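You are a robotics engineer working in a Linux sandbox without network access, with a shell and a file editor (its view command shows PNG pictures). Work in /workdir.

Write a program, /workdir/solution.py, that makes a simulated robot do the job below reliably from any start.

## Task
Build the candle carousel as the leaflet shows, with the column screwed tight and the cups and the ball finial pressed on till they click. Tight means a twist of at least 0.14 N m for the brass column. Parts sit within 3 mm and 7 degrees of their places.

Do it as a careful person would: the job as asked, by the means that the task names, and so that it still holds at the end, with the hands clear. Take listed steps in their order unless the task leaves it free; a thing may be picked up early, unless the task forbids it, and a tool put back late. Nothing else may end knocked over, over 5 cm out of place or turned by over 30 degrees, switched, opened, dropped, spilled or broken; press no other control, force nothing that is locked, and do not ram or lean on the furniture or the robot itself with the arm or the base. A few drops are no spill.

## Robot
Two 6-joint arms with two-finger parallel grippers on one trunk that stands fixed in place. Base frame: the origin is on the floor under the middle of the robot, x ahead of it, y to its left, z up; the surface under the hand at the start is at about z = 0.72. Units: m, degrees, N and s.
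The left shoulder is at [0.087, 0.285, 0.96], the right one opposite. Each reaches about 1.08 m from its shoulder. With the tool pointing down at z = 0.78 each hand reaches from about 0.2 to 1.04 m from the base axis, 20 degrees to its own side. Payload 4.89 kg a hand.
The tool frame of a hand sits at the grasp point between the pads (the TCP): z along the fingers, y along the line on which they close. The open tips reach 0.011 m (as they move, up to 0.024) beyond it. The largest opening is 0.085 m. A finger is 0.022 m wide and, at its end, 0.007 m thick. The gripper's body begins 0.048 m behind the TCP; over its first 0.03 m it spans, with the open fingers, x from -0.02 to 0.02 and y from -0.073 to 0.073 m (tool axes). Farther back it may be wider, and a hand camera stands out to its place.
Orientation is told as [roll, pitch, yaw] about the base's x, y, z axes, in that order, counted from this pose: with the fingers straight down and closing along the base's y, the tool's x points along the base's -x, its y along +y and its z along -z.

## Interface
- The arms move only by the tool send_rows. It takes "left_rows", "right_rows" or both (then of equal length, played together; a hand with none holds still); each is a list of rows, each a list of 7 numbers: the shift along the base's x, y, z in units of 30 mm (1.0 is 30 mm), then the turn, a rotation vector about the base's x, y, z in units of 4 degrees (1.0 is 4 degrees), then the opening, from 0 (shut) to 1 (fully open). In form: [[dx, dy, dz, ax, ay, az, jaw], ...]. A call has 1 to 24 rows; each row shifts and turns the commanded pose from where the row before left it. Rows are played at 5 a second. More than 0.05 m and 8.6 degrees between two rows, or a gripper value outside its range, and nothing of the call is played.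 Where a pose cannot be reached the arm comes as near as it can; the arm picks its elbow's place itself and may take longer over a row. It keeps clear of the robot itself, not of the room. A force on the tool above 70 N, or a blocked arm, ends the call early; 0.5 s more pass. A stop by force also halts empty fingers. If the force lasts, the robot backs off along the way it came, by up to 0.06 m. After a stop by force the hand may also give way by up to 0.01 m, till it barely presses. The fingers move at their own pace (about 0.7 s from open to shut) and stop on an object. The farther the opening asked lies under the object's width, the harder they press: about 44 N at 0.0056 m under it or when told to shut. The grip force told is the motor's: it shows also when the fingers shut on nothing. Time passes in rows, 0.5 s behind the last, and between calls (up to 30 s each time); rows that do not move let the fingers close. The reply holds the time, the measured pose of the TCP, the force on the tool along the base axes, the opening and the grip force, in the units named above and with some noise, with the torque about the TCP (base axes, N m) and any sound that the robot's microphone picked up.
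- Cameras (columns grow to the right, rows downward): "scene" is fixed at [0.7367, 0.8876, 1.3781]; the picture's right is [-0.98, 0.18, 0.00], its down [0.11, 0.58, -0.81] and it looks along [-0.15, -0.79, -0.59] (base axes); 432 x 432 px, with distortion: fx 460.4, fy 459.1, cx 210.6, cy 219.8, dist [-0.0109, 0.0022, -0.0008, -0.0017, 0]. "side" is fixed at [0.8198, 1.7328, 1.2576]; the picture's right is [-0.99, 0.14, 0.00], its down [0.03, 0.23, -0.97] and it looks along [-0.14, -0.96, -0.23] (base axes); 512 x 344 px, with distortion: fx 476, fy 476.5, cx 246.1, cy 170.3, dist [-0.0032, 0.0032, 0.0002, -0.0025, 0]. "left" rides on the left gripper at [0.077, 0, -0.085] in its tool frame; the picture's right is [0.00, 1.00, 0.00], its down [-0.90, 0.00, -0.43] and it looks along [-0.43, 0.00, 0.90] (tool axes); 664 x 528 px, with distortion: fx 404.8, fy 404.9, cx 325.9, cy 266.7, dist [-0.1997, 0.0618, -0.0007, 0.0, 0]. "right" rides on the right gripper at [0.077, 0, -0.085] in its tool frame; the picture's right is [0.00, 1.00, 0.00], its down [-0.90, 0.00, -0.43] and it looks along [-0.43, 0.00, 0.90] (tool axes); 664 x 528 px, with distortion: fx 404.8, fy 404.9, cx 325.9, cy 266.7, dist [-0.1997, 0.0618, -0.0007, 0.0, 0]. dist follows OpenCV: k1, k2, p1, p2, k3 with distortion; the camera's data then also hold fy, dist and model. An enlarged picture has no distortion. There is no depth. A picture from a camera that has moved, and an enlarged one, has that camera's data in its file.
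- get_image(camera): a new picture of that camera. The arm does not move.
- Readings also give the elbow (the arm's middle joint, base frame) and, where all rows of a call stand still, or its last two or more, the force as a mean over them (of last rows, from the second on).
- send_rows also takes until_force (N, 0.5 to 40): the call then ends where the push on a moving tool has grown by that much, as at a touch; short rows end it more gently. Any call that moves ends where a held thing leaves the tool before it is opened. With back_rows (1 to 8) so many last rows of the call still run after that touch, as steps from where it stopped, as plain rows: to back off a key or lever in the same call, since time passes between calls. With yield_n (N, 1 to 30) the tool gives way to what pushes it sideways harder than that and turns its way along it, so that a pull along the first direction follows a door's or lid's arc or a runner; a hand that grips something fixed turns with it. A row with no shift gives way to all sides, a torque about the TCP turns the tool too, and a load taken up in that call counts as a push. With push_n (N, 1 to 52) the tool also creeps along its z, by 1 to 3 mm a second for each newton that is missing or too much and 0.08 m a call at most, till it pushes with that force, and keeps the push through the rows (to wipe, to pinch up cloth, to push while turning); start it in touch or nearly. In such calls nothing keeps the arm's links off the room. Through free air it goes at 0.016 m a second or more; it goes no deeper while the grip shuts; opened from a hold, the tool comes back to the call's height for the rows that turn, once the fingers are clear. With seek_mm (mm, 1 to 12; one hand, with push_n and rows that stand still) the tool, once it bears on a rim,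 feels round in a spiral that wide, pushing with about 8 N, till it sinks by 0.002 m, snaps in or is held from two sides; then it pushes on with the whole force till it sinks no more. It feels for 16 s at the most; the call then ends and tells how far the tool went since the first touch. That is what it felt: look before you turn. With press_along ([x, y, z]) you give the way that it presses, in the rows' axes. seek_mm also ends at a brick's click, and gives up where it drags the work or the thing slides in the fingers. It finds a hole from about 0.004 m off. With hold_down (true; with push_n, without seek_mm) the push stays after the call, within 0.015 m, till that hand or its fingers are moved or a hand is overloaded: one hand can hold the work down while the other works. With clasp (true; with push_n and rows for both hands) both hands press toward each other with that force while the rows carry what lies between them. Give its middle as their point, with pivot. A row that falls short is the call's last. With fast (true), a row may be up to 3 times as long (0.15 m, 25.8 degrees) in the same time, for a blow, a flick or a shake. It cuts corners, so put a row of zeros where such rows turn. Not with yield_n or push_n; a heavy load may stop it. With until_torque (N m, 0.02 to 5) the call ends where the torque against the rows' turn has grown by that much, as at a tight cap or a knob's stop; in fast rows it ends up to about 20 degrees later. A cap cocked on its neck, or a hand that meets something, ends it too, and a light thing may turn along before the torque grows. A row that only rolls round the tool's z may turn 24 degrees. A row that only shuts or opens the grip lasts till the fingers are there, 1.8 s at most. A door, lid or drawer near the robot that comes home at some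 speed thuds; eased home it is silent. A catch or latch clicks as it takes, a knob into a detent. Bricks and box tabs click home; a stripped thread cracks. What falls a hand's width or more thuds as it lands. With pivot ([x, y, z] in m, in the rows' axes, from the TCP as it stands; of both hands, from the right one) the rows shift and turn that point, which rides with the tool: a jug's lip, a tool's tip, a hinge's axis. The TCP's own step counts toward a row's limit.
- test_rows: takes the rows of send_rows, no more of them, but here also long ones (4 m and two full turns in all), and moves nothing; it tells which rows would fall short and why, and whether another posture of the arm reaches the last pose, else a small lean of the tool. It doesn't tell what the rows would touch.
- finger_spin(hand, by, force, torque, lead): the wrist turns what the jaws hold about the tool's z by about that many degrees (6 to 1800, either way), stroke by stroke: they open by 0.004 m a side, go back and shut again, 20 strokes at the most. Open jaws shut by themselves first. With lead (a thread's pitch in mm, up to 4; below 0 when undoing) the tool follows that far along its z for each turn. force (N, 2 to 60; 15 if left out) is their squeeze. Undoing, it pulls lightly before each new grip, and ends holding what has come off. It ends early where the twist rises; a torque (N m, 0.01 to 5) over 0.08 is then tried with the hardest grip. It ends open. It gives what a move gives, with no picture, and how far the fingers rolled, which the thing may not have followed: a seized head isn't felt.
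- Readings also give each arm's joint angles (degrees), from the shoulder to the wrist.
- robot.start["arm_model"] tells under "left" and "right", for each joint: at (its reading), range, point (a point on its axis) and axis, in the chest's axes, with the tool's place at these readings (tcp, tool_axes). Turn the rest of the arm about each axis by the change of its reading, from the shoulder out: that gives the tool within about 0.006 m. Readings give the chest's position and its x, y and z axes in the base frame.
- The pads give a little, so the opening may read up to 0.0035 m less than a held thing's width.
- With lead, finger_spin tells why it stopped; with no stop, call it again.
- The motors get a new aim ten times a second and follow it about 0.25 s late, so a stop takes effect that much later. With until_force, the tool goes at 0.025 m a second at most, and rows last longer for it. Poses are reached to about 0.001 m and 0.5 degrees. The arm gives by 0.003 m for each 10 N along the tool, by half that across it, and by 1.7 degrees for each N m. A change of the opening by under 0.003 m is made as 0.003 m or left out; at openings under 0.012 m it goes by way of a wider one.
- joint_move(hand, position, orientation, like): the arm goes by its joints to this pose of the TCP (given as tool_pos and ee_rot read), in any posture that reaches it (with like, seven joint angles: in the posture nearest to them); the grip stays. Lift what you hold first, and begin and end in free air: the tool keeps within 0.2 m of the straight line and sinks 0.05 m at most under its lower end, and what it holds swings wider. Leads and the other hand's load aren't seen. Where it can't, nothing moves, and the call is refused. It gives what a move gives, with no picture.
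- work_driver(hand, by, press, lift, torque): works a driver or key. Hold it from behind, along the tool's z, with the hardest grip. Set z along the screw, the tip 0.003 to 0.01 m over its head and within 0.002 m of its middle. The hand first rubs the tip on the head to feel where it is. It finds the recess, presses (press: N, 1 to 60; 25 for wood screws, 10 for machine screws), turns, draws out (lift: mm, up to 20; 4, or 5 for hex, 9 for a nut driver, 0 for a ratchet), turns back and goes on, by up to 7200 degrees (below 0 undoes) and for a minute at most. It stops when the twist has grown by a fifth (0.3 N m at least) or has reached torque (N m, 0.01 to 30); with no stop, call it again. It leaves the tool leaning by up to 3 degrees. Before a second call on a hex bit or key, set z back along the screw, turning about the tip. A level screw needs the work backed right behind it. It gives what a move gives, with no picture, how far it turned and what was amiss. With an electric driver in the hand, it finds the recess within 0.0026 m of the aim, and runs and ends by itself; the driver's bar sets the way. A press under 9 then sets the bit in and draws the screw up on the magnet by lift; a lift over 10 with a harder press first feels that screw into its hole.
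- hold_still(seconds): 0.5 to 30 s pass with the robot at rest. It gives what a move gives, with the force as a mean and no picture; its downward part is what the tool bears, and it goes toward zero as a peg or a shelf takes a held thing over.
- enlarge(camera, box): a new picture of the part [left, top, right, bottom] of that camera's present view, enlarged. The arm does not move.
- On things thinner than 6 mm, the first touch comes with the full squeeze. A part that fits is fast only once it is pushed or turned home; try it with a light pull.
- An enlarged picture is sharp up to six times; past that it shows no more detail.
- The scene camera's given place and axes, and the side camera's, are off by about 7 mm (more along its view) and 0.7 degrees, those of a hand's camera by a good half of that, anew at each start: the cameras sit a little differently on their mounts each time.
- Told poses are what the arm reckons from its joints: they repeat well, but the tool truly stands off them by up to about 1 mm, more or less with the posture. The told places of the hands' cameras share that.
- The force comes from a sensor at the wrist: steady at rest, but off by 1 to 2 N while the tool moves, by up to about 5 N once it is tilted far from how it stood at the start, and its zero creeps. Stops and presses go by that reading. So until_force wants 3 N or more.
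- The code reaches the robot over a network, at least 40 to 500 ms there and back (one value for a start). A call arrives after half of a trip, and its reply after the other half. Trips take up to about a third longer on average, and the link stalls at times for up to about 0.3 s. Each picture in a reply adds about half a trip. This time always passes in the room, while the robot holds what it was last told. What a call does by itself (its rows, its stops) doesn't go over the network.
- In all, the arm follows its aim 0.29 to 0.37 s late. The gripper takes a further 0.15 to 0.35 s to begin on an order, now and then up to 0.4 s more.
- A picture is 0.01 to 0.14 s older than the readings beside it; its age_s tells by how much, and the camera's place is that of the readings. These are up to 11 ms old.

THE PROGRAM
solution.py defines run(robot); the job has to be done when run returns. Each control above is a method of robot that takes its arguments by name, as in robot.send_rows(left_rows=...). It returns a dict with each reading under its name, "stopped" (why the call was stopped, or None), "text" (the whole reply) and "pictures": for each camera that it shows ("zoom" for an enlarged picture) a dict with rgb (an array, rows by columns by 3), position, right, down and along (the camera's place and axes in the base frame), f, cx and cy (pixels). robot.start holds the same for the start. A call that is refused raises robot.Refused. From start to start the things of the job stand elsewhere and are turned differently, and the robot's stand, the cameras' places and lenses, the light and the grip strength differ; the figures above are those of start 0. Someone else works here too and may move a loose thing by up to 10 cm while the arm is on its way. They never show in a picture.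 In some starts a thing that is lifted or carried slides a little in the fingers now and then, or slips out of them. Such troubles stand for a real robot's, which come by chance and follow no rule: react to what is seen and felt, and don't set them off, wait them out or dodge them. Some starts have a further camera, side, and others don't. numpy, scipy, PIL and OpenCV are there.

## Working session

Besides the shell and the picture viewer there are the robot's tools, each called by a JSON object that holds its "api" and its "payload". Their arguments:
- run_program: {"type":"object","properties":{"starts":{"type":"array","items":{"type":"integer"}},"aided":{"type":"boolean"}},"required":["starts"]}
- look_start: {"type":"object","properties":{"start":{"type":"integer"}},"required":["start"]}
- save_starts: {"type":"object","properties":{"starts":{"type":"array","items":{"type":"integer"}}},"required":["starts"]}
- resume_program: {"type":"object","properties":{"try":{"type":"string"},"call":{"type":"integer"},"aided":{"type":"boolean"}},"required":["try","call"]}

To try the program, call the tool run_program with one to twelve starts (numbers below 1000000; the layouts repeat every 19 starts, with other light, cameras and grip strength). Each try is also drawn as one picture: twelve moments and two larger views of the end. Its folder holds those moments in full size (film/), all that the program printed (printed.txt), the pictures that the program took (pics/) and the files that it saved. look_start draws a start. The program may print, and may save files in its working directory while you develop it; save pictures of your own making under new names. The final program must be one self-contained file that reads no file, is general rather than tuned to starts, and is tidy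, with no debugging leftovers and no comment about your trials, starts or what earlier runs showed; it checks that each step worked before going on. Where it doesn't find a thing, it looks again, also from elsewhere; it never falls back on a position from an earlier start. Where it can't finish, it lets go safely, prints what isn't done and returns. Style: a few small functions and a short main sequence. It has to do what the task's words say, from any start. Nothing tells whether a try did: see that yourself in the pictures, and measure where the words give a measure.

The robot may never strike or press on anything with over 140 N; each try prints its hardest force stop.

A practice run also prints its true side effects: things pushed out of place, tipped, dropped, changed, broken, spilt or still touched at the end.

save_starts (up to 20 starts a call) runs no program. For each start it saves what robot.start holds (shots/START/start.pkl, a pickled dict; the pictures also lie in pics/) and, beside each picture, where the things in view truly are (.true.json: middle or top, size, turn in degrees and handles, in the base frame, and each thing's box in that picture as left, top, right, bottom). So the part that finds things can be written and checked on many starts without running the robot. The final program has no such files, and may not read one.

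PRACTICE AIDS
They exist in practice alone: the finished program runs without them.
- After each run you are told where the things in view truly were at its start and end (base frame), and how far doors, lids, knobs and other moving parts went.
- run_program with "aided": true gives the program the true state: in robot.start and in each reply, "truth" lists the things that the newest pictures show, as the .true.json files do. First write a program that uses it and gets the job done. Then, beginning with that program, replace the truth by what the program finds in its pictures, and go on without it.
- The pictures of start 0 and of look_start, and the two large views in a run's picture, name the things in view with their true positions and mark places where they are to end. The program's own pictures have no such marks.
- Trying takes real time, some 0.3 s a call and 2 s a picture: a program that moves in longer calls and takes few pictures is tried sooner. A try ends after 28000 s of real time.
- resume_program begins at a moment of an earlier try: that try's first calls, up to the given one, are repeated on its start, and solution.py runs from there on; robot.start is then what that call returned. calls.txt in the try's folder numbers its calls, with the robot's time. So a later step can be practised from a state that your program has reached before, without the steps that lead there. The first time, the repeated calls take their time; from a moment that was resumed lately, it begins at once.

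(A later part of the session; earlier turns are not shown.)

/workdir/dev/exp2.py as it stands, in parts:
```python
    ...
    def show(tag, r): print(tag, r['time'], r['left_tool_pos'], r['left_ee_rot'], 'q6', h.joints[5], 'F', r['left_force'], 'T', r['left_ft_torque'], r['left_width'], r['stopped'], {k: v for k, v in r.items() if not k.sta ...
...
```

{"api": "run_program", "payload": {"starts": [1,2,3]}}

```text
start 1: the program ran to its end; ended at 1038 s after 550 calls; force stops 0; side effects: none; picture: runs/016_start1/film.png
truly, at the start (base frame, m): carousel base middle [0.71, 0.053, 0.737], turned 139.0 degrees; chime candle middle [1.017, 0.24, 0.771], turned -135.0 degrees; chime candle middle [0.977, 0.201, 0.771], turned -135.0 degrees; chime candle middle [0.938, 0.161, 0.771], turned -135.0 degrees; chime candle middle [0.898, 0.122, 0.771], turned -135.0 degrees; fan hub middle [0.764, 0.226, 0.737], turned 33.0 degrees; fan vane middle [0.552, -0.019, 0.752], turned -45.0 degrees; fan vane middle [0.508, -0.063, 0.752], turned -45.0 degrees; fan vane middle [0.465, -0.107, 0.752], turned -45.0 degrees; fan vane middle [0.631, -0.098, 0.752], turned -45.0 degrees; fan vane middle [0.588, -0.142, 0.752], turned -45.0 degrees; fan vane middle [0.469, -0.21, 0.727], turned 119.0 degrees; brass column middle [0.907, 0.342, 0.812], turned -135.0 degrees; candle cup middle [1.001, 0.296, 0.743], turned -173.0 degrees; candle cup middle [0.928, 0.25, 0.743], turned -135.0 degrees; candle cup middle [0.871, 0.267, 0.743], turned -40.0 degrees
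truly, at the end (base frame, m): carousel base middle [0.712, 0.051, 0.737], turned 135.0 degrees; chime candle middle [0.768, 0.05, 0.795], turned 106.0 degrees; chime candle middle [0.712, 0.107, 0.794], turned 151.0 degrees; chime candle middle [0.655, 0.051, 0.794], turned -120.0 degrees; chime candle middle [0.712, -0.006, 0.794], turned -120.0 degrees; fan hub middle [0.712, 0.051, 0.884], turned 31.0 degrees; fan vane middle [0.663, 0.021, 0.895], turned -149.0 degrees; fan vane middle [0.713, -0.007, 0.895], turned -89.0 degrees; fan vane middle [0.711, 0.108, 0.895], turned 91.0 degrees; fan vane middle [0.762, 0.023, 0.895], turned -29.0 degrees; fan vane middle [0.761, 0.081, 0.895], turned 32.0 degrees; fan vane middle [0.385, -0.2, 0.727], turned 91.0 degrees; brass column middle [0.712, 0.051, 0.824], turned 179.0 degrees; candle cup middle [0.712, -0.006, 0.755], turned -128.0 degrees; candle cup middle [0.768, 0.051, 0.756], turned 179.0 degrees; candle cup middle [0.712, 0.107, 0.755], turned -81.0 degrees
t=691.8 #423 insert vane calls 20
t=733.7 #447 Trouble: the vane is no longer where it was.
t=772.6 #465 Trouble: the two green trays are not in sight.
t=834.2 #481 Trouble: the base is no longer where it was.
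t=868.1 #497 Trouble: the base is no longer where it was.
t=899.6 #513 Trouble: the base is no longer where it was.
t=936.2 #531 Trouble: the two green trays are not in sight.
t=1004.2 #549 Trouble: the two green trays are not in sight.
t=1038.0 #550 Not done: 4 x cup, 1 x vane, 1 x finial.

start 2: the program ran to its end; ended at 557 s after 250 calls; force stops 0; side effects: none; picture: runs/016_start2/film.png
truly, at the start (base frame, m): carousel base middle [0.573, -0.078, 0.737], turned -135.0 degrees; chime candle middle [0.875, 0.099, 0.771], turned -135.0 degrees; chime candle middle [0.836, 0.06, 0.771], turned -135.0 degrees; chime candle middle [0.796, 0.02, 0.771], turned -135.0 degrees; chime candle middle [0.757, -0.02, 0.771], turned -135.0 degrees; fan hub middle [0.466, -0.005, 0.729], turned -130.0 degrees; fan vane middle [0.411, -0.16, 0.752], turned -45.0 degrees; fan vane middle [0.367, -0.204, 0.752], turned -45.0 degrees; fan vane middle [0.323, -0.248, 0.752], turned -45.0 degrees; fan vane middle [0.512, -0.219, 0.731], turned -120.0 degrees; fan vane middle [0.446, -0.283, 0.752], turned -45.0 degrees; fan vane middle [0.355, -0.357, 0.731], turned -179.0 degrees; brass column middle [0.766, 0.2, 0.812], turned -135.0 degrees; candle cup middle [0.83, 0.211, 0.735], turned -88.0 degrees; candle cup middle [0.787, 0.108, 0.743], turned -135.0 degrees; candle cup middle [0.711, 0.114, 0.743], turned -48.0 degrees
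truly, at the end (base frame, m): carousel base middle [0.573, -0.078, 0.737], turned -128.0 degrees; chime candle middle [0.875, 0.099, 0.771], turned -135.0 degrees; chime candle middle [0.836, 0.06, 0.771], turned -135.0 degrees; chime candle middle [0.796, 0.02, 0.771], turned -135.0 degrees; chime candle middle [0.757, -0.02, 0.771], turned -135.0 degrees; fan hub middle [0.466, -0.005, 0.729], turned -130.0 degrees; fan vane middle [0.411, -0.16, 0.752], turned -45.0 degrees; fan vane middle [0.367, -0.204, 0.752], turned -45.0 degrees; fan vane middle [0.323, -0.248, 0.752], turned -45.0 degrees; fan vane middle [0.512, -0.219, 0.731], turned -120.0 degrees; fan vane middle [0.446, -0.283, 0.752], turned -45.0 degrees; fan vane middle [0.355, -0.357, 0.731], turned -179.0 degrees; brass column middle [0.573, -0.078, 0.824], turned -174.0 degrees; candle cup middle [0.83, 0.211, 0.735], turned -88.0 degrees; candle cup middle [0.785, 0.11, 0.743], turned -136.0 degrees; candle cup middle [0.566, -0.022, 0.755], turned -63.0 degrees
t=262.9 #143 Trouble: the left arm was stopped on its way: stopped in row 3 (left hand): the held thing left the tool; the commanded pose is now the measured one.
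t=298.6 #160 Trouble: the two green trays are not in sight.
t=345.0 #177 Trouble: the two green trays are not in sight.
t=394.4 #195 Trouble: the two green trays are not in sight.
t=443.3 #213 Trouble: the two green trays are not in sight.
t=492.7 #231 Trouble: the two green trays are not in sight.
t=542.1 #249 Trouble: the two green trays are not in sight.
t=557.3 #250 Not done: 3 x cup, 4 x candle, 1 x hub, 6 x vane, 1 x finial.

start 3: the program ran to its end; ended at 634 s after 256 calls; force stops 0; side effects: none; picture: runs/016_start3/film.png
truly, at the start (base frame, m): carousel base middle [0.643, -0.148, 0.737], turned -135.0 degrees; chime candle middle [0.946, 0.028, 0.771], turned -135.0 degrees; chime candle middle [0.907, -0.011, 0.771], turned -135.0 degrees; chime candle middle [0.867, -0.051, 0.771], turned -135.0 degrees; chime candle middle [0.827, -0.091, 0.771], turned -135.0 degrees; fan hub middle [0.842, 0.207, 0.733], turned -35.0 degrees; fan vane middle [0.353, -0.364, 0.727], turned -55.0 degrees; fan vane middle [0.438, -0.275, 0.752], turned -45.0 degrees; fan vane middle [0.394, -0.319, 0.752], turned -45.0 degrees; fan vane middle [0.52, -0.187, 0.729], turned -75.0 degrees; fan vane middle [0.517, -0.354, 0.752], turned -45.0 degrees; fan vane middle [0.45, -0.409, 0.731], turned -141.0 degrees; brass column middle [0.837, 0.129, 0.812], turned -135.0 degrees; candle cup middle [0.926, 0.085, 0.743], turned 12.0 degrees; candle cup middle [0.858, 0.037, 0.743], turned -135.0 degrees; candle cup middle [0.818, -0.002, 0.743], turned -135.0 degrees
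truly, at the end (base frame, m): carousel base middle [0.645, -0.15, 0.737], turned -137.0 degrees; chime candle middle [0.946, 0.028, 0.771], turned -135.0 degrees; chime candle middle [0.907, -0.011, 0.771], turned -135.0 degrees; chime candle middle [0.867, -0.051, 0.771], turned -135.0 degrees; chime candle middle [0.827, -0.091, 0.771], turned -135.0 degrees; fan hub middle [0.842, 0.207, 0.733], turned -35.0 degrees; fan vane middle [0.353, -0.364, 0.727], turned -55.0 degrees; fan vane middle [0.438, -0.275, 0.752], turned -45.0 degrees; fan vane middle [0.394, -0.319, 0.752], turned -45.0 degrees; fan vane middle [0.52, -0.187, 0.729], turned -75.0 degrees; fan vane middle [0.517, -0.354, 0.752], turned -45.0 degrees; fan vane middle [0.45, -0.409, 0.731], turned -141.0 degrees; brass column middle [0.645, -0.15, 0.824], turned -152.0 degrees; candle cup middle [0.926, 0.085, 0.743], turned 12.0 degrees; candle cup middle [0.643, -0.206, 0.755], turned -178.0 degrees; candle cup middle [0.838, -0.19, 0.736], turned 97.0 degrees
t=320.7 #154 Trouble: the left arm was stopped on its way: stopped in row 7 (left hand): the held thing left the tool; the commanded pose is now the measured one.
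t=361.7 #171 Trouble: the two green trays are not in sight.
t=408.8 #187 Trouble: the two green trays are not in sight.
t=468.1 #205 Trouble: the two green trays are not in sight.
t=527.0 #223 Trouble: the two green trays are not in sight.
t=572.3 #239 Trouble: the two green trays are not in sight.
t=618.6 #255 Trouble: the two green trays are not in sight.
t=634.0 #256 Not done: 3 x cup, 4 x candle, 1 x hub, 6 x vane, 1 x finial.
```

```bash
cd /workdir && sed -n '/== column/,/== cup call/p' runs/016_start1/log.txt | cut -c1-220 | head -90
```

```text
== column call 25 t=50.3 cpu=30
  pick column cost 6 left at [907.55 341.41 746.02] part tilt 0 doubt 0.3 tool tilt 0 hold tilt 0 lean 0 cpu=31
   v12 column a=0.57 d=[0.35 0.47 0.03] r=[-0.2   0.16  0.26] at=[907.69 341.6  728.05] 0.0s
    #29 t=82.4 {'until_force': 6} p=[0.9078, 0.3419, 0.8655] F=[-0.5, -0.1, 1.1] Tz=0.01 w=0.0257  
    settle [0.11 0.02 0.17] [0.08 0.02 0.14] -> [0.11 0.02 0.17] [0.08 0.02 0.14]
   v13 column a=0.55 d=[-0.68 -0.46 -0.06] r=[-0.09 -0.19  0.02] at=[709.54  51.73 778.33] 0.0s
   v14 base a=0.41 d=[ 0.08 -0.05  0.  ] r=[ 0.   -0.    0.05] at=[709.89  52.29 719.99] 1.0s
    #35 t=91.5 {'until_force': 6} p=[0.7103, 0.0529, 0.8942] F=[-0.4, -0.7, -0.8] Tz=0.01 w=0.0175  
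    settle [-0.95 -0.1   0.36] [ 0.02 -0.11 -0.1 ] -> [ 0.35 -0.4   0.16] [0.08 0.4  0.4 ]
    #38 t=95.3 {'until_force': 6} p=[0.7102, 0.0526, 0.8818] F=[0.1, 0.0, 0.7] Tz=0.0 w=0.0175  row 6 (left hand): touch
  inserted, left [ 0.85 -0.2   4.24] calls 4
   v15 column a=0.54 d=[-0.14  0.05  0.  ] r=[-0.03  0.04  0.03] at=[709.7   52.3  744.99] 0.0s
== fast column call 41 t=98.1 cpu=32
   v16 column a=0.56 d=[0.26 0.17 0.  ] r=[-0.  0. -0.] at=[710.16  52.46 744.99] 0.0s
    #46 t=108.9 {'until_force': 6} p=[0.7098, 0.0521, 0.8796] F=[-0.5, 0.0, 0.5] Tz=0.02 w=0.0304  
    settle [0.35 0.36 1.39] [-0.07  0.08  0.2 ] -> [0.25 0.36 0.59] [-0.07  0.08 -0.3 ]
    #50 t=115.8 {'push_n': 12, 'until_torque': 0.1} p=[0.7103, 0.0526, 0.8795] F=[-2.2, 1.0, 10.2] Tz=0.02 w=0.0172  
    #55 t=123.9 {'until_force': 6} p=[0.7102, 0.0524, 0.8819] F=[-0.7, 0.3, -0.2] Tz=-0.01 w=0.0304  
    settle [-0.05  0.06 -0.91] [-0.28  0.02  0.2 ] -> [ 0.05 -0.34  0.49] [-0.29 -0.12 -0.3 ]
    #59 t=132.2 {'push_n': 12, 'until_torque': 0.1} p=[0.7117, 0.0535, 0.8796] F=[-1.6, 4.1, 12.0] Tz=0.03 w=0.0175  
    #64 t=140.0 {'until_force': 6} p=[0.7105, 0.0527, 0.8806] F=[0.6, 0.0, 0.7] Tz=0.0 w=0.0304  
    settle [-0.35 -0.24  0.39] [-0.13  0.15  0.2 ] -> [ 0.75  0.66 -0.01] [-0.13  0.15  0.2 ]
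    #68 t=147.3 {'push_n': 12, 'until_torque': 0.1} p=[0.7117, 0.0532, 0.8789] F=[3.1, 2.8, 11.7] Tz=0.03 w=0.0172  
    #74 t=156.1 {'until_force': 6} p=[0.7108, 0.0522, 0.8811] F=[-1.1, 0.1, 0.3] Tz=0.02 w=0.0304  
    settle [-0.65  0.26 -0.11] [0.3  0.26 0.1 ] -> [-0.35  0.16  0.79] [-0.23 -0.2   0.1 ]
    #78 t=163.2 {'push_n': 12, 'until_torque': 0.1} p=[0.7113, 0.0527, 0.8792] F=[-0.1, 1.2, 11.8] Tz=0.02 w=0.0172  
    #84 t=172.0 {'until_force': 6} p=[0.7104, 0.0517, 0.8808] F=[0.3, 0.0, 0.1] Tz=0.0 w=0.0304  
    settle [-0.25  0.76  0.19] [-0.05  0.36  0.4 ] -> [-0.55 -0.24 -0.81] [ 0.09  0.35 -0.1 ]
    #88 t=179.3 {'push_n': 12, 'until_torque': 0.1} p=[0.7113, 0.0519, 0.8803] F=[-0.2, 0.0, 0.6] Tz=-0.06 w=0.0172  row 14 (left hand): the torque grew by the amount asked
    #91 t=184.8 {'until_force': 6} p=[0.7107, 0.0529, 0.8718] F=[-0.7, 0.7, 0.0] Tz=0.02 w=0.0304  
    settle [-0.55 -0.44  0.19] [ 0.2  -0.23  0.2 ] -> [ 0.55  0.36 -0.21] [ 0.13 -0.15 -0.3 ]
    #94 t=188.5 {'until_force': 5} p=[0.711, 0.0516, 0.8598] F=[-0.2, 0.5, 0.6] Tz=0.01 w=0.0304  row 6 (left hand): touch
    #96 t=190.8 {'push_n': 20} p=[0.711, 0.0525, 0.8598] F=[-0.8, 1.1, 11.6] Tz=0.08 w=0.0185  
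    #97 t=191.7 {'push_n': 20} p=[0.7111, 0.0525, 0.8598] F=[-0.7, 2.7, 18.1] Tz=0.1 w=0.0185  
    #98 t=192.6 {'push_n': 20} p=[0.7111, 0.0525, 0.8598] F=[-1.8, 3.0, 19.6] Tz=0.13 w=0.0185  
    #99 t=193.6 {'push_n': 20} p=[0.7111, 0.0525, 0.8598] F=[-1.0, 3.1, 19.1] Tz=0.15 w=0.0185  
    #100 t=194.5 {'push_n': 20} p=[0.7111, 0.0525, 0.8598] F=[-0.6, 2.6, 19.8] Tz=0.16 w=0.0185  
    #101 t=195.4 {'push_n': 20} p=[0.7111, 0.0526, 0.8598] F=[-0.9, 1.9, 19.5] Tz=0.18 w=0.0185  
    #102 t=196.3 {'push_n': 20} p=[0.7112, 0.0525, 0.8598] F=[-0.9, 2.6, 19.4] Tz=0.2 w=0.0185  
    #103 t=197.3 {'push_n': 20} p=[0.7112, 0.0526, 0.8598] F=[-1.5, 2.3, 21.5] Tz=0.22 w=0.0185  
    #104 t=198.2 {'push_n': 20} p=[0.7112, 0.0526, 0.8597] F=[-0.5, 1.7, 19.2] Tz=0.24 w=0.0185  
    #105 t=199.1 {'push_n': 20} p=[0.7112, 0.0526, 0.8597] F=[-2.0, 2.3, 21.4] Tz=0.25 w=0.0185  
    #106 t=200.1 {'push_n': 20} p=[0.7112, 0.0526, 0.8597] F=[-1.2, 1.7, 19.0] Tz=0.26 w=0.0185  
    #107 t=201.0 {'push_n': 20} p=[0.7113, 0.0526, 0.8597] F=[-1.8, 0.9, 21.7] Tz=0.27 w=0.0185  
    #108 t=201.9 {'push_n': 20} p=[0.7113, 0.0526, 0.8597] F=[-1.4, 1.6, 19.7] Tz=0.25 w=0.0185  
    #109 t=202.8 {'push_n': 20} p=[0.7114, 0.0525, 0.8598] F=[-1.9, 1.3, 19.9] Tz=0.66 w=0.0185  
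== cup call 114 t=209.1 cpu=33
```

View /workdir/runs/016_start1/film.png

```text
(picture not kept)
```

```bash
cd /workdir && awk '/== cup call 114/,/== candle/' runs/016_start1/log.txt | cut -c1-170 | grep -v "settle\|w=0.026" | sed "s/'until_force'/uf/; s/(left hand)//; s/Tz=[-0-9.]* //"
```

```text
== cup call 114 t=209.1 cpu=33
  pick cup cost 12 left at [871.35 267.27 743.  ] part tilt 0 doubt 0.3 tool tilt 0 hold tilt 0 lean 0 cpu=35
   v17 cup a=0.63 d=[-0.    0.07  0.03] r=[-0.15 -0.02  0.01] at=[871.35 267.31 728.03] 0.1s
    #118 t=219.0 {uf: 6} p=[0.8717, 0.2677, 0.7673] F=[-0.8, 0.0, 0.5] w=0.0281  
   v18 cup a=0.55 d=[-0.64 -0.27 -0.05] r=[0.07 0.47 0.01] at=[706.76 108.25 773.04] 0.0s
   v19 base a=0.35 d=[ 1.91 -1.45  0.01] r=[ 0.  -0.  -4.3] at=[712.07  51.   720.  ] 1.3s
    #126 t=231.7 {uf: 6} p=[0.711, 0.1074, 0.7923] F=[-0.4, 0.2, -0.3] w=0.0185  
    #129 t=235.2 {uf: 6} p=[0.711, 0.107, 0.7817] F=[-0.6, 0.9, 1.8] w=0.0185  row 4 : touch
  inserted, left [-0.44  0.09  1.55] calls 4
   v20 cup a=0.66 d=[-0.34 -0.46  0.25] r=[0.03 0.02 0.02] at=[711.67 107.12 741.55] 0.1s
== fast cup call 132 t=238.0 cpu=38
   v21 cup a=0.64 d=[-0.05 -0.3   0.  ] r=[-0.  0. -0.] at=[711.97 107.27 741.3 ] 0.1s
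    #136 t=245.9 {uf: 6} p=[0.7119, 0.107, 0.7951] F=[-0.2, 0.7, 0.8] w=0.0  row 4 : touch
    #137 t=247.6 {'push_n': 15} p=[0.7124, 0.1068, 0.7948] F=[-4.7, 2.0, 14.9] w=0.0  
    #138 t=249.3 {'push_n': 25} p=[0.7133, 0.1065, 0.7941] F=[-4.4, 0.8, 24.4] w=0.0  
    #139 t=251.0 {'push_n': 35} p=[0.7127, 0.1069, 0.7934] F=[-10.2, 3.8, 35.4] w=0.0 {'heard': 'snap'} 
== cup call 143 t=255.1 cpu=38
  pick cup cost 13 left at [928.61 249.6  742.98] part tilt 0 doubt 0.3 tool tilt 0 hold tilt 0 lean 0 cpu=41
   v22 cup a=0.61 d=[ 0.14 -0.28  0.24] r=[-0.03  0.08  0.18] at=[928.74 249.31 728.22] 0.1s
   v23 cup a=0.55 d=[-0.64 -0.13  0.14] r=[0.11 0.11 0.03] at=[768.89  50.09 773.55] 0.0s
   v24 base a=0.40 d=[ 0.32 -0.29  0.  ] r=[-0.   -0.   -0.35] at=[712.34  50.41 720.  ] 1.2s
    #155 t=277.6 {uf: 6} p=[0.7687, 0.0506, 0.7923] F=[-1.7, 0.3, 0.5] w=0.0182  
    #158 t=281.0 {uf: 6} p=[0.7684, 0.0505, 0.7818] F=[-1.0, 0.4, 1.7] w=0.0182  row 4 : touch
  inserted, left [ 0.05 -0.03  1.45] calls 4
   v25 cup a=0.61 d=[-0.05  0.14  0.27] r=[-0.01  0.07  0.07] at=[768.84  50.26 741.57] 0.1s
== fast cup call 161 t=283.9 cpu=43
   v26 cup a=0.60 d=[ 0.05 -0.27  0.  ] r=[0. 0. 0.] at=[768.95  49.84 741.31] 0.1s
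    #165 t=289.6 {uf: 6} p=[0.772, 0.0464, 0.7958] F=[0.0, 0.0, 2.0] w=0.0  row 4 : touch
    #166 t=291.3 {'push_n': 15} p=[0.7733, 0.0452, 0.7953] F=[-0.5, 0.7, 16.7] w=0.0  
    #167 t=293.0 {'push_n': 25} p=[0.7735, 0.0452, 0.7943] F=[-1.8, 0.8, 25.5] w=0.0  
    #168 t=294.8 {'push_n': 35} p=[0.7735, 0.0452, 0.7943] F=[-4.3, 1.3, 33.7] w=0.0  
    #169 t=296.5 {'push_n': 44} p=[0.7735, 0.0452, 0.7942] F=[-8.3, 3.7, 45.5] w=0.0  
    #170 t=298.2 {'push_n': 52} p=[0.7736, 0.0452, 0.7941] F=[-10.1, 4.3, 51.6] w=0.0  
== cup call 175 t=303.4 cpu=44
  pick cup cost 13 left at [803.37 333.85 735.01] part tilt 0 doubt 0.3 tool tilt 0 hold tilt 0 lean 0 cpu=45
   v27 cup a=0.58 d=[-0.02 -0.41  0.25] r=[0.1  0.11 0.03] at=[803.31 333.46 720.27] 0.1s
   v28 cup a=0.64 d=[-0.36 -0.09 -0.24] r=[-0.04  0.24 -0.01] at=[656.    49.98 772.53] 0.0s
   v29 base a=0.51 d=[-0.52  0.38  0.  ] r=[ 0.   -0.    0.27] at=[711.86  50.52 720.  ] 0.9s
    #187 t=325.5 {uf: 6} p=[0.6554, 0.0505, 0.7923] F=[-0.1, 1.0, 0.4] w=0.0188  
    #190 t=329.1 {uf: 6} p=[0.6547, 0.0509, 0.7813] F=[-0.7, -0.3, 0.1] w=0.0188  row 5 : touch
  inserted, left [-0.34 -0.06  1.34] calls 4
   v30 cup a=0.64 d=[-0.09  0.02  0.39] r=[ 0.11  0.1  -0.03] at=[655.17  50.61 741.69] 0.1s
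== fast cup call 193 t=331.9 cpu=47
   v31 cup a=0.64 d=[-0.25  0.13  0.  ] r=[ 0.  0. -0.] at=[655.05  50.69 741.3 ] 0.1s
    #197 t=338.7 {uf: 6} p=[0.6555, 0.0506, 0.7951] F=[-0.8, 0.4, 1.5] w=0.0  row 4 : touch
    #198 t=340.4 {'push_n': 15} p=[0.656, 0.0504, 0.7949] F=[-3.1, 1.7, 14.8] w=0.0  
    #199 t=342.2 {'push_n': 25} p=[0.656, 0.0503, 0.7947] F=[-5.0, 2.4, 25.8] w=0.0  
    #200 t=343.9 {'push_n': 35} p=[0.6558, 0.0505, 0.7935] F=[-7.5, 4.0, 34.3] w=0.0 {'heard': 'snap'} 
== cup call 204 t=348.0 cpu=47
  pick cup cost 25 left at [1000.8   296.19  743.01] part tilt 0 doubt 0.3 tool tilt 10 hold tilt 10 lean 0 cpu=48
   v32 cup a=0.64 d=[-0.04 -0.47  0.08] r=[-0.06  0.05  0.02] at=[1000.74  295.7   728.09] 0.1s
   v33 cup a=0.66 d=[-0.98 -0.19 -0.09] r=[ 0.06 -0.01 -0.05] at=[712.01  -5.32 773.94] 0.0s
   v34 base a=0.44 d=[0.61 0.25 0.  ] r=[0.  0.  0.2] at=[712.23  50.9  720.01] 0.9s
    #216 t=370.7 {uf: 6} p=[0.7046, -0.0101, 0.7925] F=[-0.4, 0.0, 0.9] w=0.0185  
    #219 t=374.4 {uf: 6} p=[0.7047, -0.01, 0.7823] F=[-1.1, 0.0, 0.2] w=0.0185  row 4 : touch
  inserted, left [0.63 0.26 0.62] calls 4
   v35 cup a=0.68 d=[-0.1  -0.06  0.35] r=[-0.05 -0.    0.01] at=[712.29  -5.74 741.66] 0.1s
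== fast cup call 222 t=377.3 cpu=50
   v36 cup a=0.67 d=[0.02 0.24 0.  ] r=[-0.  0. -0.] at=[712.41  -5.43 741.31] 0.1s
    #226 t=385.1 {uf: 6} p=[0.7135, -0.0056, 0.7951] F=[-0.7, 0.4, 1.6] w=0.0  row 4 : touch
    #227 t=386.8 {'push_n': 15} p=[0.7135, -0.0058, 0.7948] F=[-2.0, 1.8, 14.2] w=0.0  
    #228 t=388.5 {'push_n': 25} p=[0.714, -0.0065, 0.7938] F=[-3.1, 1.6, 24.1] w=0.0  
    #229 t=390.2 {'push_n': 35} p=[0.7135, -0.0061, 0.7936] F=[-7.2, 1.2, 33.8] w=0.0 {'heard': 'snap'} 
== candle call 233 t=394.4 cpu=51
```

```bash
cd /workdir && awk '/== candle call 233/,/green trays/' runs/016_start1/log.txt | cut -c1-150 | grep -v "settle\|^== \|{'until_force': 6}.*w=[0-9.]*  $" | sed "s/'until_force'/uf/; s/([a-z]* hand)//; s/Tz=[-0-9.]* //; s/ [0-9.]*s$//; s/  */ /g" | head -120
```

```text
 pick candle cost 11 left at [898.55 120.97 770.99] part tilt 0 doubt 0.3 tool tilt 10 hold tilt 10 lean 0 cpu=52
 v37 candle a=0.57 d=[ 0.09 0.63 -0.01] r=[-0.04 -0. -0.06] at=[898.65 121.56 731.98]
 v38 candle a=0.57 d=[-0.93 -0.19 -0.11] r=[ 0.25 -0.13 -0.11] at=[713.08 -4.7 794.07]
 v39 cup a=0.67 d=[-0.1 -0.33 0. ] r=[-0. 0. -0.] at=[712.32 -5.75 740.01]
 #248 t=419.4 {uf: 6} p=[0.7115, -0.0067, 0.8164] F=[-0.2, 0.6, 1.7] w=0.0119 row 6 : touch
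 inserted, left [ 0.62 0.37 -0.54] calls 4
 v40 candle a=0.60 d=[-0.03 -0.02 -0. ] r=[ 0.09 -0.08 0. ] at=[712.34 -5.72 755.01]
 pick candle cost 12 left at [938.18 161.05 770.99] part tilt 0 doubt 0.3 tool tilt 10 hold tilt 10 lean 0 cpu=55
 v41 candle a=0.59 d=[ 0.4 -0.01 -0.01] r=[-0.02 0.01 -0.05] at=[938.6 161. 731.98]
 v42 candle a=0.54 d=[-0.98 -0.19 -0.08] r=[-0.21 -0.39 0.09] at=[656.86 52.08 794.07]
 v43 cup a=0.67 d=[0.19 0.36 0. ] r=[-0. 0. -0.] at=[655.77 51.01 740.01]
 #266 t=445.6 {uf: 6} p=[0.6547, 0.0498, 0.8299] F=[-1.1, 0.0, 0.5] w=0.0119 row 4 : touch
 #267 t=447.3 {'push_n': 10} p=[0.6543, 0.05, 0.8166] F=[-0.1, 2.3, 1.6] w=0.0119 
 inserted, left [ 0.08 0.12 -0.37] calls 5
 v44 candle a=0.60 d=[ 0.12 -0.04 0.01] r=[ 0.03 -0.09 -0. ] at=[655.94 50.99 755.02]
 pick candle cost 21 left at [978.35 198.19 771. ] part tilt 0 doubt 0.3 tool tilt 10 hold tilt 10 lean 0 cpu=56
 v45 candle a=0.61 d=[-0.47 2.15 -0.02] r=[-0.01 0.02 -0.08] at=[977.86 200.33 731.98]
 v46 candle a=0.54 d=[-0.49 -0.37 -1.44] r=[-0.33 -0.95 0.21] at=[712.71 107.23 795.89]
 v47 cup a=0.61 d=[-0.5 -1.12 0. ] r=[ 0. 0. -0.] at=[711.67 106.62 740.01]
 #285 t=473.6 {uf: 6} p=[0.7118, 0.1138, 0.8162] F=[-1.1, -0.3, 0.4] w=0.0119 row 6 : touch
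 inserted, left [-0.35 0.13 0.42] calls 4
 v48 candle a=0.61 d=[0.08 0.31 0.02] r=[ 0.2 -0.04 0.02] at=[711.77 107.07 755.03]
 pick candle cost 26 left at [1018.49 238.15 771. ] part tilt 0 doubt 0.3 tool tilt 20 hold tilt 20 lean 0 cpu=57
 v49 candle a=0.63 d=[-0.82 1.65 -0.06] r=[-0.05 -0.02 -0.13] at=[1017.7 239.78 731.94]
 v50 candle a=0.61 d=[-0.46 -0.13 -0.03] r=[-0.19 -0.29 0.17] at=[767.96 49.12 794.34]
 v51 cup a=0.55 d=[-1.15 -0.5 0. ] r=[ 0. -0. -0.] at=[767.25 49.72 740.02]
 #303 t=499.9 {uf: 6} p=[0.77, 0.0525, 0.8189] F=[-0.6, -0.2, 2.3] w=0.0119 row 6 : touch
 inserted, left [0.61 0.98 1.19] calls 4
 v52 candle a=0.63 d=[-0.17 -0.41 0.15] r=[ 0.43 -0.5 0.03] at=[767.42 49.6 755.17]
 pick finial cost 96 left at [583.19 131.04 730.98] part tilt 82 doubt 0.3 tool tilt 42 hold tilt 40 lean 0 cpu=63
 v53 finial a=0.61 d=[ 0.16 -1.38 -0.18] r=[-0.27 0.06 -0.44] at=[588.3 152.88 727.25]
 v54 finial a=0.62 d=[-0.33 -0.2 -0.19] r=[-0.09 0.11 0.2 ] at=[963.41 283.44 763.82]
 #317 t=530.4 {uf: 4} p=[0.9467, 0.2877, 0.7627] F=[-2.0, -1.9, 0.1] w=0.0215 row 10 : touch
 pick hub cost 16 left at [764.23 226.33 745.96] part tilt 0 doubt 0.3 tool tilt 0 hold tilt 0 lean 0 cpu=65
 v55 hub a=0.59 d=[-0.14 -0.38 0.88] r=[ 0.14 -0.29 0.13] at=[764.12 225.97 728.84]
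 v56 hub a=0.57 d=[-0.1 -0.36 -0.44] r=[0.15 0.34 0. ] at=[710.86 49. 932.4 ]
 v57 column a=0.52 d=[1.57 1. 0. ] r=[-0. 0. 0.] at=[712.25 50.55 740.02]
 #334 t=557.0 {uf: 6} p=[0.7119, 0.0509, 0.9015] F=[-1.3, -0.4, 1.4] w=0.0488 row 11 : touch
 inserted, left [-0.07 0.09 0.88] calls 4
 v58 hub a=0.52 d=[0.04 0.03 0.75] r=[ 0.11 -0.37 -0.07] at=[712.34 50.6 875.76]
 pick vane cost 36 left at [ 645.89 -113.28 755.38] part tilt 3 doubt 0.3 tool tilt 3 hold tilt 0 lean 0 cpu=67
 v59 vane a=0.58 d=[ 0.17 -0.08 -0.01] r=[ 0.26 -0.05 -0.07] at=[597.67 -65.24 752.1 ]
 v60 vane a=0.50 d=[-0.01 -0.04 0.01] r=[-0.22 -0.24 -0.28] at=[720.92 45.46 928.94]
 v61 hub a=0.48 d=[-0.05 -0.03 0. ] r=[ 0. 0. -0.17] at=[712.2 50.53 875.02]
 #352 t=584.8 {uf: 6} p=[0.7358, 0.0373, 0.9238] F=[-1.5, -0.8, 1.4] w=0.0017 row 5 : touch
 inserted, left [ 0.5 -0.14 0.56] calls 4
 v62 vane a=0.49 d=[ 0.45 -0.31 -1.15] r=[ 1.93 2.56 -0.15] at=[720.8 45.64 894.52]
 pick vane cost 39 left at [566.71 -34.29 755.38] part tilt 3 doubt 0.3 tool tilt 13 hold tilt 10 lean 0 cpu=71
 v63 vane a=0.56 d=[0.24 0.44 0.01] r=[ 0.21 -0.22 -0.07] at=[518.54 14.25 751.99]
 v64 vane a=0.58 d=[0.01 0.03 0.01] r=[-0.25 -0.2 -0.08] at=[704.16 46.08 929.74]
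 v65 hub a=0.53 d=[-0.26 0.01 0.01] r=[0. 0. 0.88] at=[711.93 50.54 875.03]
 #370 t=611.0 {uf: 6} p=[0.6867, 0.0345, 0.9352] F=[-1.4, 0.1, -0.3] w=0.0017 row 4 : touch
 #371 t=612.7 {'push_n': 10} p=[0.6865, 0.0348, 0.9229] F=[-1.5, 0.3, 3.8] w=0.0017 
 inserted, left [ 0.19 -0.39 -0.02] calls 5
 v66 vane a=0.61 d=[ 0.08 -0.17 -0.07] r=[ 1.66 -2.19 0.15] at=[703.91 45.7 895.23]
 pick vane cost 42 left at [ 481.77 -122.37 755.36] part tilt 3 doubt 0.3 tool tilt 13 hold tilt 10 lean 0 cpu=74
 v67 vane a=0.60 d=[-1.92 0.81 0.05] r=[-0.12 -0.13 -0.47] at=[431.35 -73.54 751.93]
 v68 vane a=0.46 d=[-0.5 -0.14 -0.04] r=[ 0.15 -0. -0.33] at=[712.97 60.55 929.56]
 v69 hub a=0.46 d=[0.42 1.02 0.01] r=[ 0. -0. 1.36] at=[712.35 51.55 875.03]
 #389 t=644.3 {uf: 6} p=[0.7114, 0.0808, 0.9233] F=[-1.9, -0.3, 0.9] w=0.0017 row 5 : touch
 inserted, left [0.37 0.02 0.43] calls 4
 v70 vane a=0.52 d=[ 0.57 -0.36 -0.01] r=[-0.59 0.09 -0.42] at=[712.22 60.6 893.51]
 pick vane cost 44 left at [523. -77.99 755.38] part tilt 3 doubt 0.3 tool tilt 3 hold tilt 0 lean 0 cpu=77
 v71 vane a=0.57 d=[ 0.36 -0.03 0.03] r=[ 0.11 -0.18 -0.1 ] at=[475.02 -29.87 751.97]
 v72 vane a=0.57 d=[0.73 0.17 0.04] r=[-0.19 0.35 0.04] at=[712.93 43.04 929.57]
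 v73 hub a=0.47 d=[-0.28 -1.07 0. ] r=[ 0. 0. -0.13] at=[712.08 50.49 875.04]
 #407 t=673.0 {uf: 6} p=[0.7128, 0.0182, 0.9359] F=[-1.2, 0.1, 0.7] w=0.0017 row 3 : touch
 #408 t=674.8 {'push_n': 10} p=[0.7135, 0.0174, 0.9354] F=[-2.6, -0.1, 9.3] w=0.0017 
 #415 t=682.0 {uf: 6} p=[0.7136, 0.0177, 0.9353] F=[-1.1, -0.5, 1.3] w=0.0017 row 3 : touch
 #416 t=683.7 {'push_n': 10} p=[0.7137, 0.0176, 0.9352] F=[-0.9, 0.1, 10.1] w=0.0017 
 #423 t=691.8 {uf: 6} p=[0.713, 0.0166, 0.922] F=[-2.0, -0.9, 1.1] w=0.0017 row 6 : touch
 inserted, left [-0.1 -0.89 -1.01] calls 20
!!!! insert vane calls 20
 v74 vane a=0.56 d=[-0.78 -0.07 -0.67] r=[2.95 0.34 0.17] at=[711.47 41.07 894.83]
 pick vane cost 42 left at [ 602.15 -157. 755.38] part tilt 3 doubt 0.3 tool tilt 3 hold tilt 0 lean 0 cpu=80
 v75 vane a=0.57 d=[0.04 0.18 0.01] r=[ 0.22 -0.07 -0.23] at=[ 553.78 -108.71 752.09]
 v76 vane a=0.51 d=[0.34 0.01 0.03] r=[-0.23 -0.19 -0.25] at=[719.49 55.52 929.75]
 v77 hub a=0.44 d=[0.18 0.51 0. ] r=[-0. 0. -0.04] at=[712.25 51. 875.04]
 #441 t=720.0 {uf: 6} p=[0.7403, 0.0677, 0.9231] F=[-0.8, -0.4, 1.7] w=0.0017 row 5 : touch
 inserted, left [ 0.23 -0.84 -0.13] calls 4
 v78 vane a=0.56 d=[ 0.3 -0.67 -0.45] r=[-1.42 2.01 0.08] at=[720.54 55.21 894.63]
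 pick vane cost 83 right at [ 459.78 -193.38 726.31] part tilt 34 doubt 0.3 tool tilt 17 hold tilt 0 lean 20 cpu=85
 v79 vane a=0.02 d=[-1.09 1.37 0.01] r=[ 0.04 0.04 -0.12] at=[ 496.14 -248.71 733.55]
!!!! Trouble: the vane is no longer where it was.
 v85 base a=0.31 d=[-2.71 -1.14 0. ] r=[ 0. -0. 0.05] at=[711.68 51.05 720. ]
 v86 base a=0.46 d=[-0.65 -1.04 -0. ] r=[-0. 0. -0.12] at=[711.03 50.01 720. ]
 v85 column a=0.44 d=[ 0.6 0.45 -0.02] r=[ 0.2 0. -0. ] at=[711.62 50.75 739.98]
 v86 column a=0.15 d=[0.1 0.19 0.01] r=[-0.2 0.17 0. ] at=[710.87 49.9 740.01]
 v85 cup a=0.54 d=[ 1.8 -4.25 9.34] r=[-1.28 1.72 -0.02] at=[768.34 53.69 749.35]
 v86 cup a=0.15 d=[-0.08 -0.08 -0.01] r=[ 0.1 -0.01 -0.01] at=[766.91 58.23 739.99]
 v85 cup a=0.14 d=[ 1.36 -2.38 0.03] r=[ 0.34 0.26 -0.01] at=[704.05 103.67 740.03]
 v86 cup a=0.49 d=[ 6.58 -0.93 4.4 ] r=[-0.81 -0.9 0.03] at=[709.57 104.83 744.4 ]
 v85 cup a=0.08 d=[ 1.98 -1.16 2.17] r=[-1.25 2.02 0.01] at=[720.75 -7.44 742.19]
 v86 cup a=0.62 d=[-3.71 -0.39 -9.47] r=[ 2.6 -1.98 -0.02] at=[716.11 -5.66 730.56]
 v85 cup a=0.16 d=[-0.85 1.3 -0.03] r=[ 0. 0.09 -0. ] at=[654.19 43.04 739.97]
 v86 cup a=0.15 d=[-2.81 0.48 -0.04] r=[ 0.05 -0.28 0. ] at=[652.33 42.22 739.96]
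 v85 cup a=0.09 d=[-0.6 0.95 -0.02] r=[0.01 0.07 0.01] at=[654.45 42.69 741.28]
 v86 cup a=0.17 d=[-2.74 1.6 -2.53] r=[-0.38 -3.81 0.05] at=[653.32 43.24 738.8 ]
 v85 cup a=0.08 d=[ 0.7 0.09 -0.02] r=[ 0.05 -0.06 0. ] at=[703.47 106.07 741.28]
 v86 cup a=0.47 d=[ 6.61 -0.91 3.07] r=[-0.58 -0.82 0.08] at=[709.58 104.9 744.37]
 v85 candle a=0.22 d=[-2.39 0.97 -0.23] r=[ 0. -0.05 0. ] at=[713.24 -5.37 745.3 ]
 v86 candle a=0.37 d=[0.41 2.26 2.78] r=[-3.02 2.77 0.01] at=[714.12 -6.14 748.25]
 v85 candle a=0.35 d=[ 1.6 0.48 -2.42] r=[-0.42 2.07 0.02] at=[709.52 105.23 756.99]
 v86 candle a=0.43 d=[ 0.56 -0.43 -2.44] r=[-0.06 2.13 -0.21] at=[708.44 104.58 756.96]
 v85 candle a=0.00 d=[0. 0. 0.] r=[ 0. -0. -0.] at=[768.79 54.03 764.34]
 v86 candle a=0.04 d=[-0.07 0.16 -0. ] r=[ 0.05 0.02 -0. ] at=[768.71 54.22 764.34]
 v86 hub a=0.40 d=[0.66 0.3 0. ] r=[ 0. -0. -8.84] at=[711.7 50.31 875. ]
 v85 hub a=0.40 d=[-0.12 0.42 0.17] r=[0.01 0.33 0.11] at=[711.53 50.73 875.17]
 v86 hub a=0.46 d=[-0.05 0. 0.16] r=[ 0.28 -0.33 0.24] at=[711.7 50.36 875.17]
 v85 vane a=0.62 d=[ 0.55 1.08 -0.05] r=[-1.4 0.09 -0.44] at=[711.67 60.76 894.11]
 v86 vane a=0.59 d=[-0.7 -0.56 -0.12] r=[-1.71 0.32 0.85] at=[711.48 59.14 894.29]
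 v85 vane a=0.45 d=[ 0.08 0.24 -1.07] r=[ 3.09 -0.03 0.07] at=[711.94 41.2 894.5 ]
 v86 vane a=0.53 d=[ 0.07 -0.35 -1.21] r=[ 3.28 -0.35 0.63] at=[711.46 40.6 894.51]
 v85 vane a=0.45 d=[-0.05 1.17 -0.56] r=[-0.6 -3.35 0.01] at=[703.7 46.55 894.56]
 v86 vane a=0.56 d=[-1.2 -0.09 -0.04] r=[-0.05 -1.45 0.43] at=[702.31 45.61 893.97]
 v85 vane a=0.54 d=[ 0.17 1.2 -0.05] r=[-0.79 1.33 0.94] at=[720.3 55.72 894.23]
 v86 vane a=0.49 d=[ 0.1 0.68 -1.39] r=[-1.17 2.04 0.74] at=[720.11 55.33 893.57]
 v85 vane a=0.51 d=[ 0.76 1.31 -0.18] r=[-0.65 1.99 0.98] at=[720.28 46.34 894.02]
 v86 vane a=0.45 d=[ 0.48 0.36 -1.1 ] r=[-0.63 3.1 0.14] at=[720.29 46. 893.91]
 v85 vane a=0.10 d=[ 1.08 1.74 -10.96] r=[-1.5 0.82 0.07] at=[704.47 56.55 882.04]
```

```bash
cd /workdir && cat > dev/show.sh <<'E'
#!/bin/bash
# show.sh run from-pattern to-pattern
awk "/$2/,/$3/" /workdir/runs/$1/log.txt | grep -v "settle\|{'until_force': 6}.*w=[0-9.]*  $" | sed "s/'until_force'/uf/; s/'push_n'/push/; s/([a-z]* hand)//; s/ [0-9.]*s$//; s/  */ /g; s/ at=.*//" | cut -c1-${4:-150}
E
chmod +x dev/show.sh; dev/show.sh 016_start2 "until_torque.*torque grew" "green trays" | grep -v "push: 20}.*Tz=0.1" | head -60;  dev/show.sh 016_start3 "until_torque.*torque grew" "green trays" | grep -v "push: 20}.*Tz=0.1" | head -60
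```

```text
 #90 t=180.0 {push: 12, 'until_torque': 0.1} p=[0.5727, -0.0782, 0.8807] F=[-0.5, 0.2, -0.3] Tz=-0.15 w=0.0173 row 13 : the torque grew by the amount 
 #96 t=189.5 {uf: 5} p=[0.5724, -0.0773, 0.8599] F=[-0.4, 0.1, 0.8] Tz=0.0 w=0.0304 row 6 : touch
 #98 t=191.9 {push: 20} p=[0.5724, -0.0773, 0.8597] F=[-2.2, 1.7, 12.5] Tz=0.24 w=0.0184 
 #99 t=192.8 {push: 20} p=[0.5725, -0.0774, 0.8597] F=[-3.7, 2.6, 16.7] Tz=0.25 w=0.0184 
 #100 t=193.7 {push: 20} p=[0.5725, -0.0774, 0.8597] F=[-4.2, 2.9, 18.5] Tz=0.47 w=0.0184 
== cup call 106 t=200.6 cpu=34
 pick cup cost 12 left at [710.8 113.64 742.96] part tilt 0 doubt 0.3 tool tilt 0 hold tilt 0 lean 0 cpu=37
 v17 cup a=0.69 d=[0.14 0.29 0.05] r=[-0.24 -0.1 0.17]
 v18 cup a=0.57 d=[-0.6 0.17 0.15] r=[0.2 0.15 0.01]
 v19 base a=0.45 d=[ 0.91 -0.32 0. ] r=[-0. -0. 7.09]
 #121 t=225.4 {uf: 6} p=[0.5664, -0.0227, 0.7818] F=[-0.2, 0.0, 1.4] Tz=0.0 w=0.0184 row 4 : touch
 inserted, left [ 0.1 -0.43 1.46] calls 4
 v20 cup a=0.70 d=[ 0.35 -0.32 0.07] r=[-0.28 0.01 -0.01]
== fast cup call 124 t=228.2 cpu=39
 v21 cup a=0.68 d=[ 0.6 -0.48 -0. ] r=[-0. 0. 0.]
 #128 t=237.0 {uf: 6} p=[0.5665, -0.0226, 0.7952] F=[-0.1, -0.1, 1.0] Tz=0.01 w=0.0 row 4 : touch
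 #129 t=238.7 {push: 15} p=[0.5668, -0.0228, 0.795] F=[-3.3, 1.9, 14.1] Tz=0.0 w=0.0 
 #130 t=240.4 {push: 25} p=[0.5676, -0.0233, 0.7945] F=[-2.2, 1.8, 23.9] Tz=0.01 w=0.0 
 #131 t=242.2 {push: 35} p=[0.5666, -0.0229, 0.7938] F=[-7.4, 3.5, 35.5] Tz=0.0 w=0.0 {'heard': 'snap'} 
== cup call 135 t=246.2 cpu=40
 pick cup cost 12 left at [787.1 108.73 742.96] part tilt 0 doubt 0.3 tool tilt 0 hold tilt 0 lean 0 cpu=43
 v22 cup a=0.67 d=[ 0.17 -0.61 0.08] r=[-0.19 0.1 0.03]
 #143 t=262.9 {} p=[0.7868, 0.108, 0.8029] F=[0.4, -0.3, 0.2] Tz=-0.02 w=0.0 row 3 : the held thing left the tool
!!!! Trouble: the left arm was stopped on its way: stopped in row 3 : the held thing left the tool; the commanded pose is now the measured one.
 v28 base a=0.42 d=[ 0.27 0.64 -0. ] r=[ 0. -0. 0.05]
 v29 base a=0.54 d=[-1.19 -1.23 0. ] r=[ 0. -0. 0.05]
 v28 column a=0.47 d=[ 0.42 0.46 -0.03] r=[ 0.2 -0.27 0.01]
 v29 column a=0.58 d=[0.68 0.54 0.05] r=[-0.27 0.17 -0.01]
 v28 cup a=0.56 d=[ 0.94 0.93 -0.02] r=[ 0.21 -0.3 0. ]
 v29 cup a=0.56 d=[0.33 0.22 0.07] r=[ 0.3 -0.23 -0.01]
 v28 cup a=0.05 d=[-1.62 -1.45 8.29] r=[ 1.51 -8.78 -0.02]
 v29 cup a=0.03 d=[0.69 0.59 0.03] r=[-0.04 0.08 0. ]
 v28 cup a=0.03 d=[-0.3 0.4 -0.02] r=[0.02 0.06 0.01]
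 v29 cup a=0.02 d=[-0.25 -0.17 -0.01] r=[ 0.07 -0.26 0. ]
 v28 cup a=0.02 d=[ 0.3 0.65 -0.03] r=[-0.23 0.08 -0. ]
 v29 cup a=0.04 d=[-2.67 2.82 -5.52] r=[-1.7 -4.25 -0. ]
 v28 candle a=0.05 d=[-0.02 0.04 -0. ] r=[-0.08 -0.07 0. ]
 v29 candle a=0.06 d=[ 0.06 -0.11 -0. ] r=[-0.07 -0.07 0. ]
 v28 hub a=0.08 d=[-1.67 1.16 -2.58] r=[ 0.75 -9.3 -0.62]
 v29 hub a=0.09 d=[0.84 0.02 1.96] r=[ 2.08 7.87 -0.77]
 v28 finial a=0.11 d=[ 2.82 -2.58 3.31] r=[-0.77 -2.54 -0.01]
 v29 finial a=0.13 d=[ 0.54 -2.3 -1.96] r=[ 3.67 -0.46 -0.03]
!!!! Trouble: the two green trays are not in sight.
 #89 t=208.1 {push: 12, 'until_torque': 0.1} p=[0.6441, -0.1492, 0.8797] F=[0.3, 0.2, 0.2] Tz=-0.04 w=0.0172 row 14 : the torque grew by the amount as
 #95 t=219.0 {uf: 5} p=[0.6439, -0.1486, 0.8587] F=[-1.1, 0.9, 1.6] Tz=0.0 w=0.0304 row 6 : touch
 #97 t=221.9 {push: 20} p=[0.6442, -0.1485, 0.8585] F=[-1.6, 2.7, 11.1] Tz=0.09 w=0.0184 
 #103 t=229.2 {push: 20} p=[0.6444, -0.1486, 0.8584] F=[-3.6, 3.9, 19.1] Tz=0.21 w=0.0184 
 #104 t=230.4 {push: 20} p=[0.6444, -0.1486, 0.8586] F=[-3.6, 3.7, 21.0] Tz=0.21 w=0.0184 
 #105 t=231.6 {push: 20} p=[0.6444, -0.1486, 0.8586] F=[-3.1, 3.2, 18.5] Tz=0.23 w=0.0184 
 #106 t=232.8 {push: 20} p=[0.6444, -0.1487, 0.8586] F=[-3.4, 3.9, 20.6] Tz=0.25 w=0.0184 
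 #107 t=234.0 {push: 20} p=[0.6443, -0.1486, 0.8586] F=[-0.2, 2.7, 18.6] Tz=0.27 w=0.0184 
 #108 t=235.3 {push: 20} p=[0.6444, -0.1487, 0.8586] F=[-2.9, 3.6, 20.3] Tz=0.26 w=0.0184 
 #109 t=236.5 {push: 20} p=[0.6445, -0.1487, 0.8586] F=[-3.5, 3.8, 20.8] Tz=0.27 w=0.0184 
 #110 t=237.7 {push: 20} p=[0.6444, -0.1489, 0.8586] F=[-0.8, 2.1, 20.3] Tz=0.66 w=0.0184 
== cup call 116 t=246.4 cpu=34
 pick cup cost 12 left at [857.4 36.53 742.95] part tilt 0 doubt 0.3 tool tilt 0 hold tilt 0 lean 0 cpu=37
 v17 cup a=0.67 d=[-0.19 1.55 0.08] r=[0.07 0.11 0.15]
 v18 cup a=0.71 d=[0.04 0.36 0.07] r=[-0.02 0.21 0.03]
 v19 base a=0.53 d=[ 0.82 -0.5 0. ] r=[ 0. 0. -2.08]
 #131 t=276.4 {uf: 6} p=[0.6429, -0.2054, 0.7817] F=[-0.6, 0.4, 1.3] Tz=0.01 w=0.0188 row 4 : touch
 inserted, left [0.56 0.14 1.43] calls 4
 v20 cup a=0.69 d=[ 0.64 -0.45 0.18] r=[ 0.09 0.02 -0. ]
== fast cup call 134 t=279.9 cpu=38
 v21 cup a=0.70 d=[ 0.79 -0.16 0. ] r=[0. 0. 0.]
 #138 t=289.2 {uf: 6} p=[0.6433, -0.2057, 0.7942] F=[0.1, 0.5, 1.5] Tz=0.01 w=0.0 row 4 : touch
 #139 t=291.2 {push: 15} p=[0.6434, -0.206, 0.7938] F=[-2.9, 3.0, 15.0] Tz=0.01 w=0.0 
 #140 t=293.3 {push: 25} p=[0.6435, -0.2058, 0.7927] F=[-5.5, 5.9, 24.5] Tz=0.02 w=0.0 {'heard': 'snap'} 
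== cup call 145 t=299.8 cpu=39
 pick cup cost 12 left at [817.65 -2.86 742.99] part tilt 0 doubt 0.3 tool tilt 0 hold tilt 0 lean 0 cpu=40
 v22 cup a=0.68 d=[-0.04 1.33 0.17] r=[ 0.14 0.1 -0.08]
 #154 t=320.7 {} p=[0.7012, -0.1509, 0.8129] F=[0.4, 0.6, -0.6] Tz=0.02 w=0.0 row 7 : the held thing left the tool
!!!! Trouble: the left arm was stopped on its way: stopped in row 7 : the held thing left the tool; the commanded pose is now the measured one.
 v28 base a=0.46 d=[ 0.26 0.56 -0. ] r=[ 0. -0. 0.12]
 v29 base a=0.54 d=[ 0.24 -0.46 -0. ] r=[-0. 0. 0.22]
 v28 column a=0.53 d=[-0.47 0.12 0.01] r=[-0.07 -0.02 -0.01]
 v29 column a=0.62 d=[0.43 0.27 0.03] r=[-0.06 0.03 0.03]
 v28 cup a=0.49 d=[-0.29 0.38 -0.02] r=[0.03 0.04 0. ]
 v29 cup a=0.61 d=[0.17 0.07 0.05] r=[-0.2 -0.11 0.01]
 v28 cup a=0.06 d=[ 1.23 1.35 -0.1 ] r=[-0.26 0.19 -0. ]
 v29 cup a=0.04 d=[-6.3 3.03 -4.03] r=[ 0.08 -2.85 0.04]
 v28 cup a=0.02 d=[ 0.27 0.59 -0.03] r=[-0.3 0.07 -0. ]
 v29 cup a=0.02 d=[-0.77 -0.15 -2.78] r=[ 3.57 -4.97 0. ]
 v28 cup a=0.02 d=[-0.19 -0.46 0.01] r=[-0.01 0.04 0. ]
 v29 cup a=0.06 d=[-1.25 -1.52 -0.11] r=[-0.05 -0.23 -0. ]
 v28 candle a=0.05 d=[-0.06 0.02 0. ] r=[0.01 0.02 0. ]
 v29 candle a=0.05 d=[-0.08 0.21 -0. ] r=[ 0.01 0.01 -0. ]
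 v28 hub a=0.05 d=[-0.72 -0.58 0.06] r=[0.24 0.01 0.24]
 v29 hub a=0.05 d=[1.56 0.04 0.09] r=[-0.12 0.52 0.02]
 v28 finial a=0.11 d=[-0.3 -0.66 3.59] r=[0.5 3.2 0.04]
 v29 finial a=0.10 d=[ 1.85 -1.94 4.01] r=[-0.6 -6.09 -0.01]
!!!! Trouble: the two green trays are not in sight.
```

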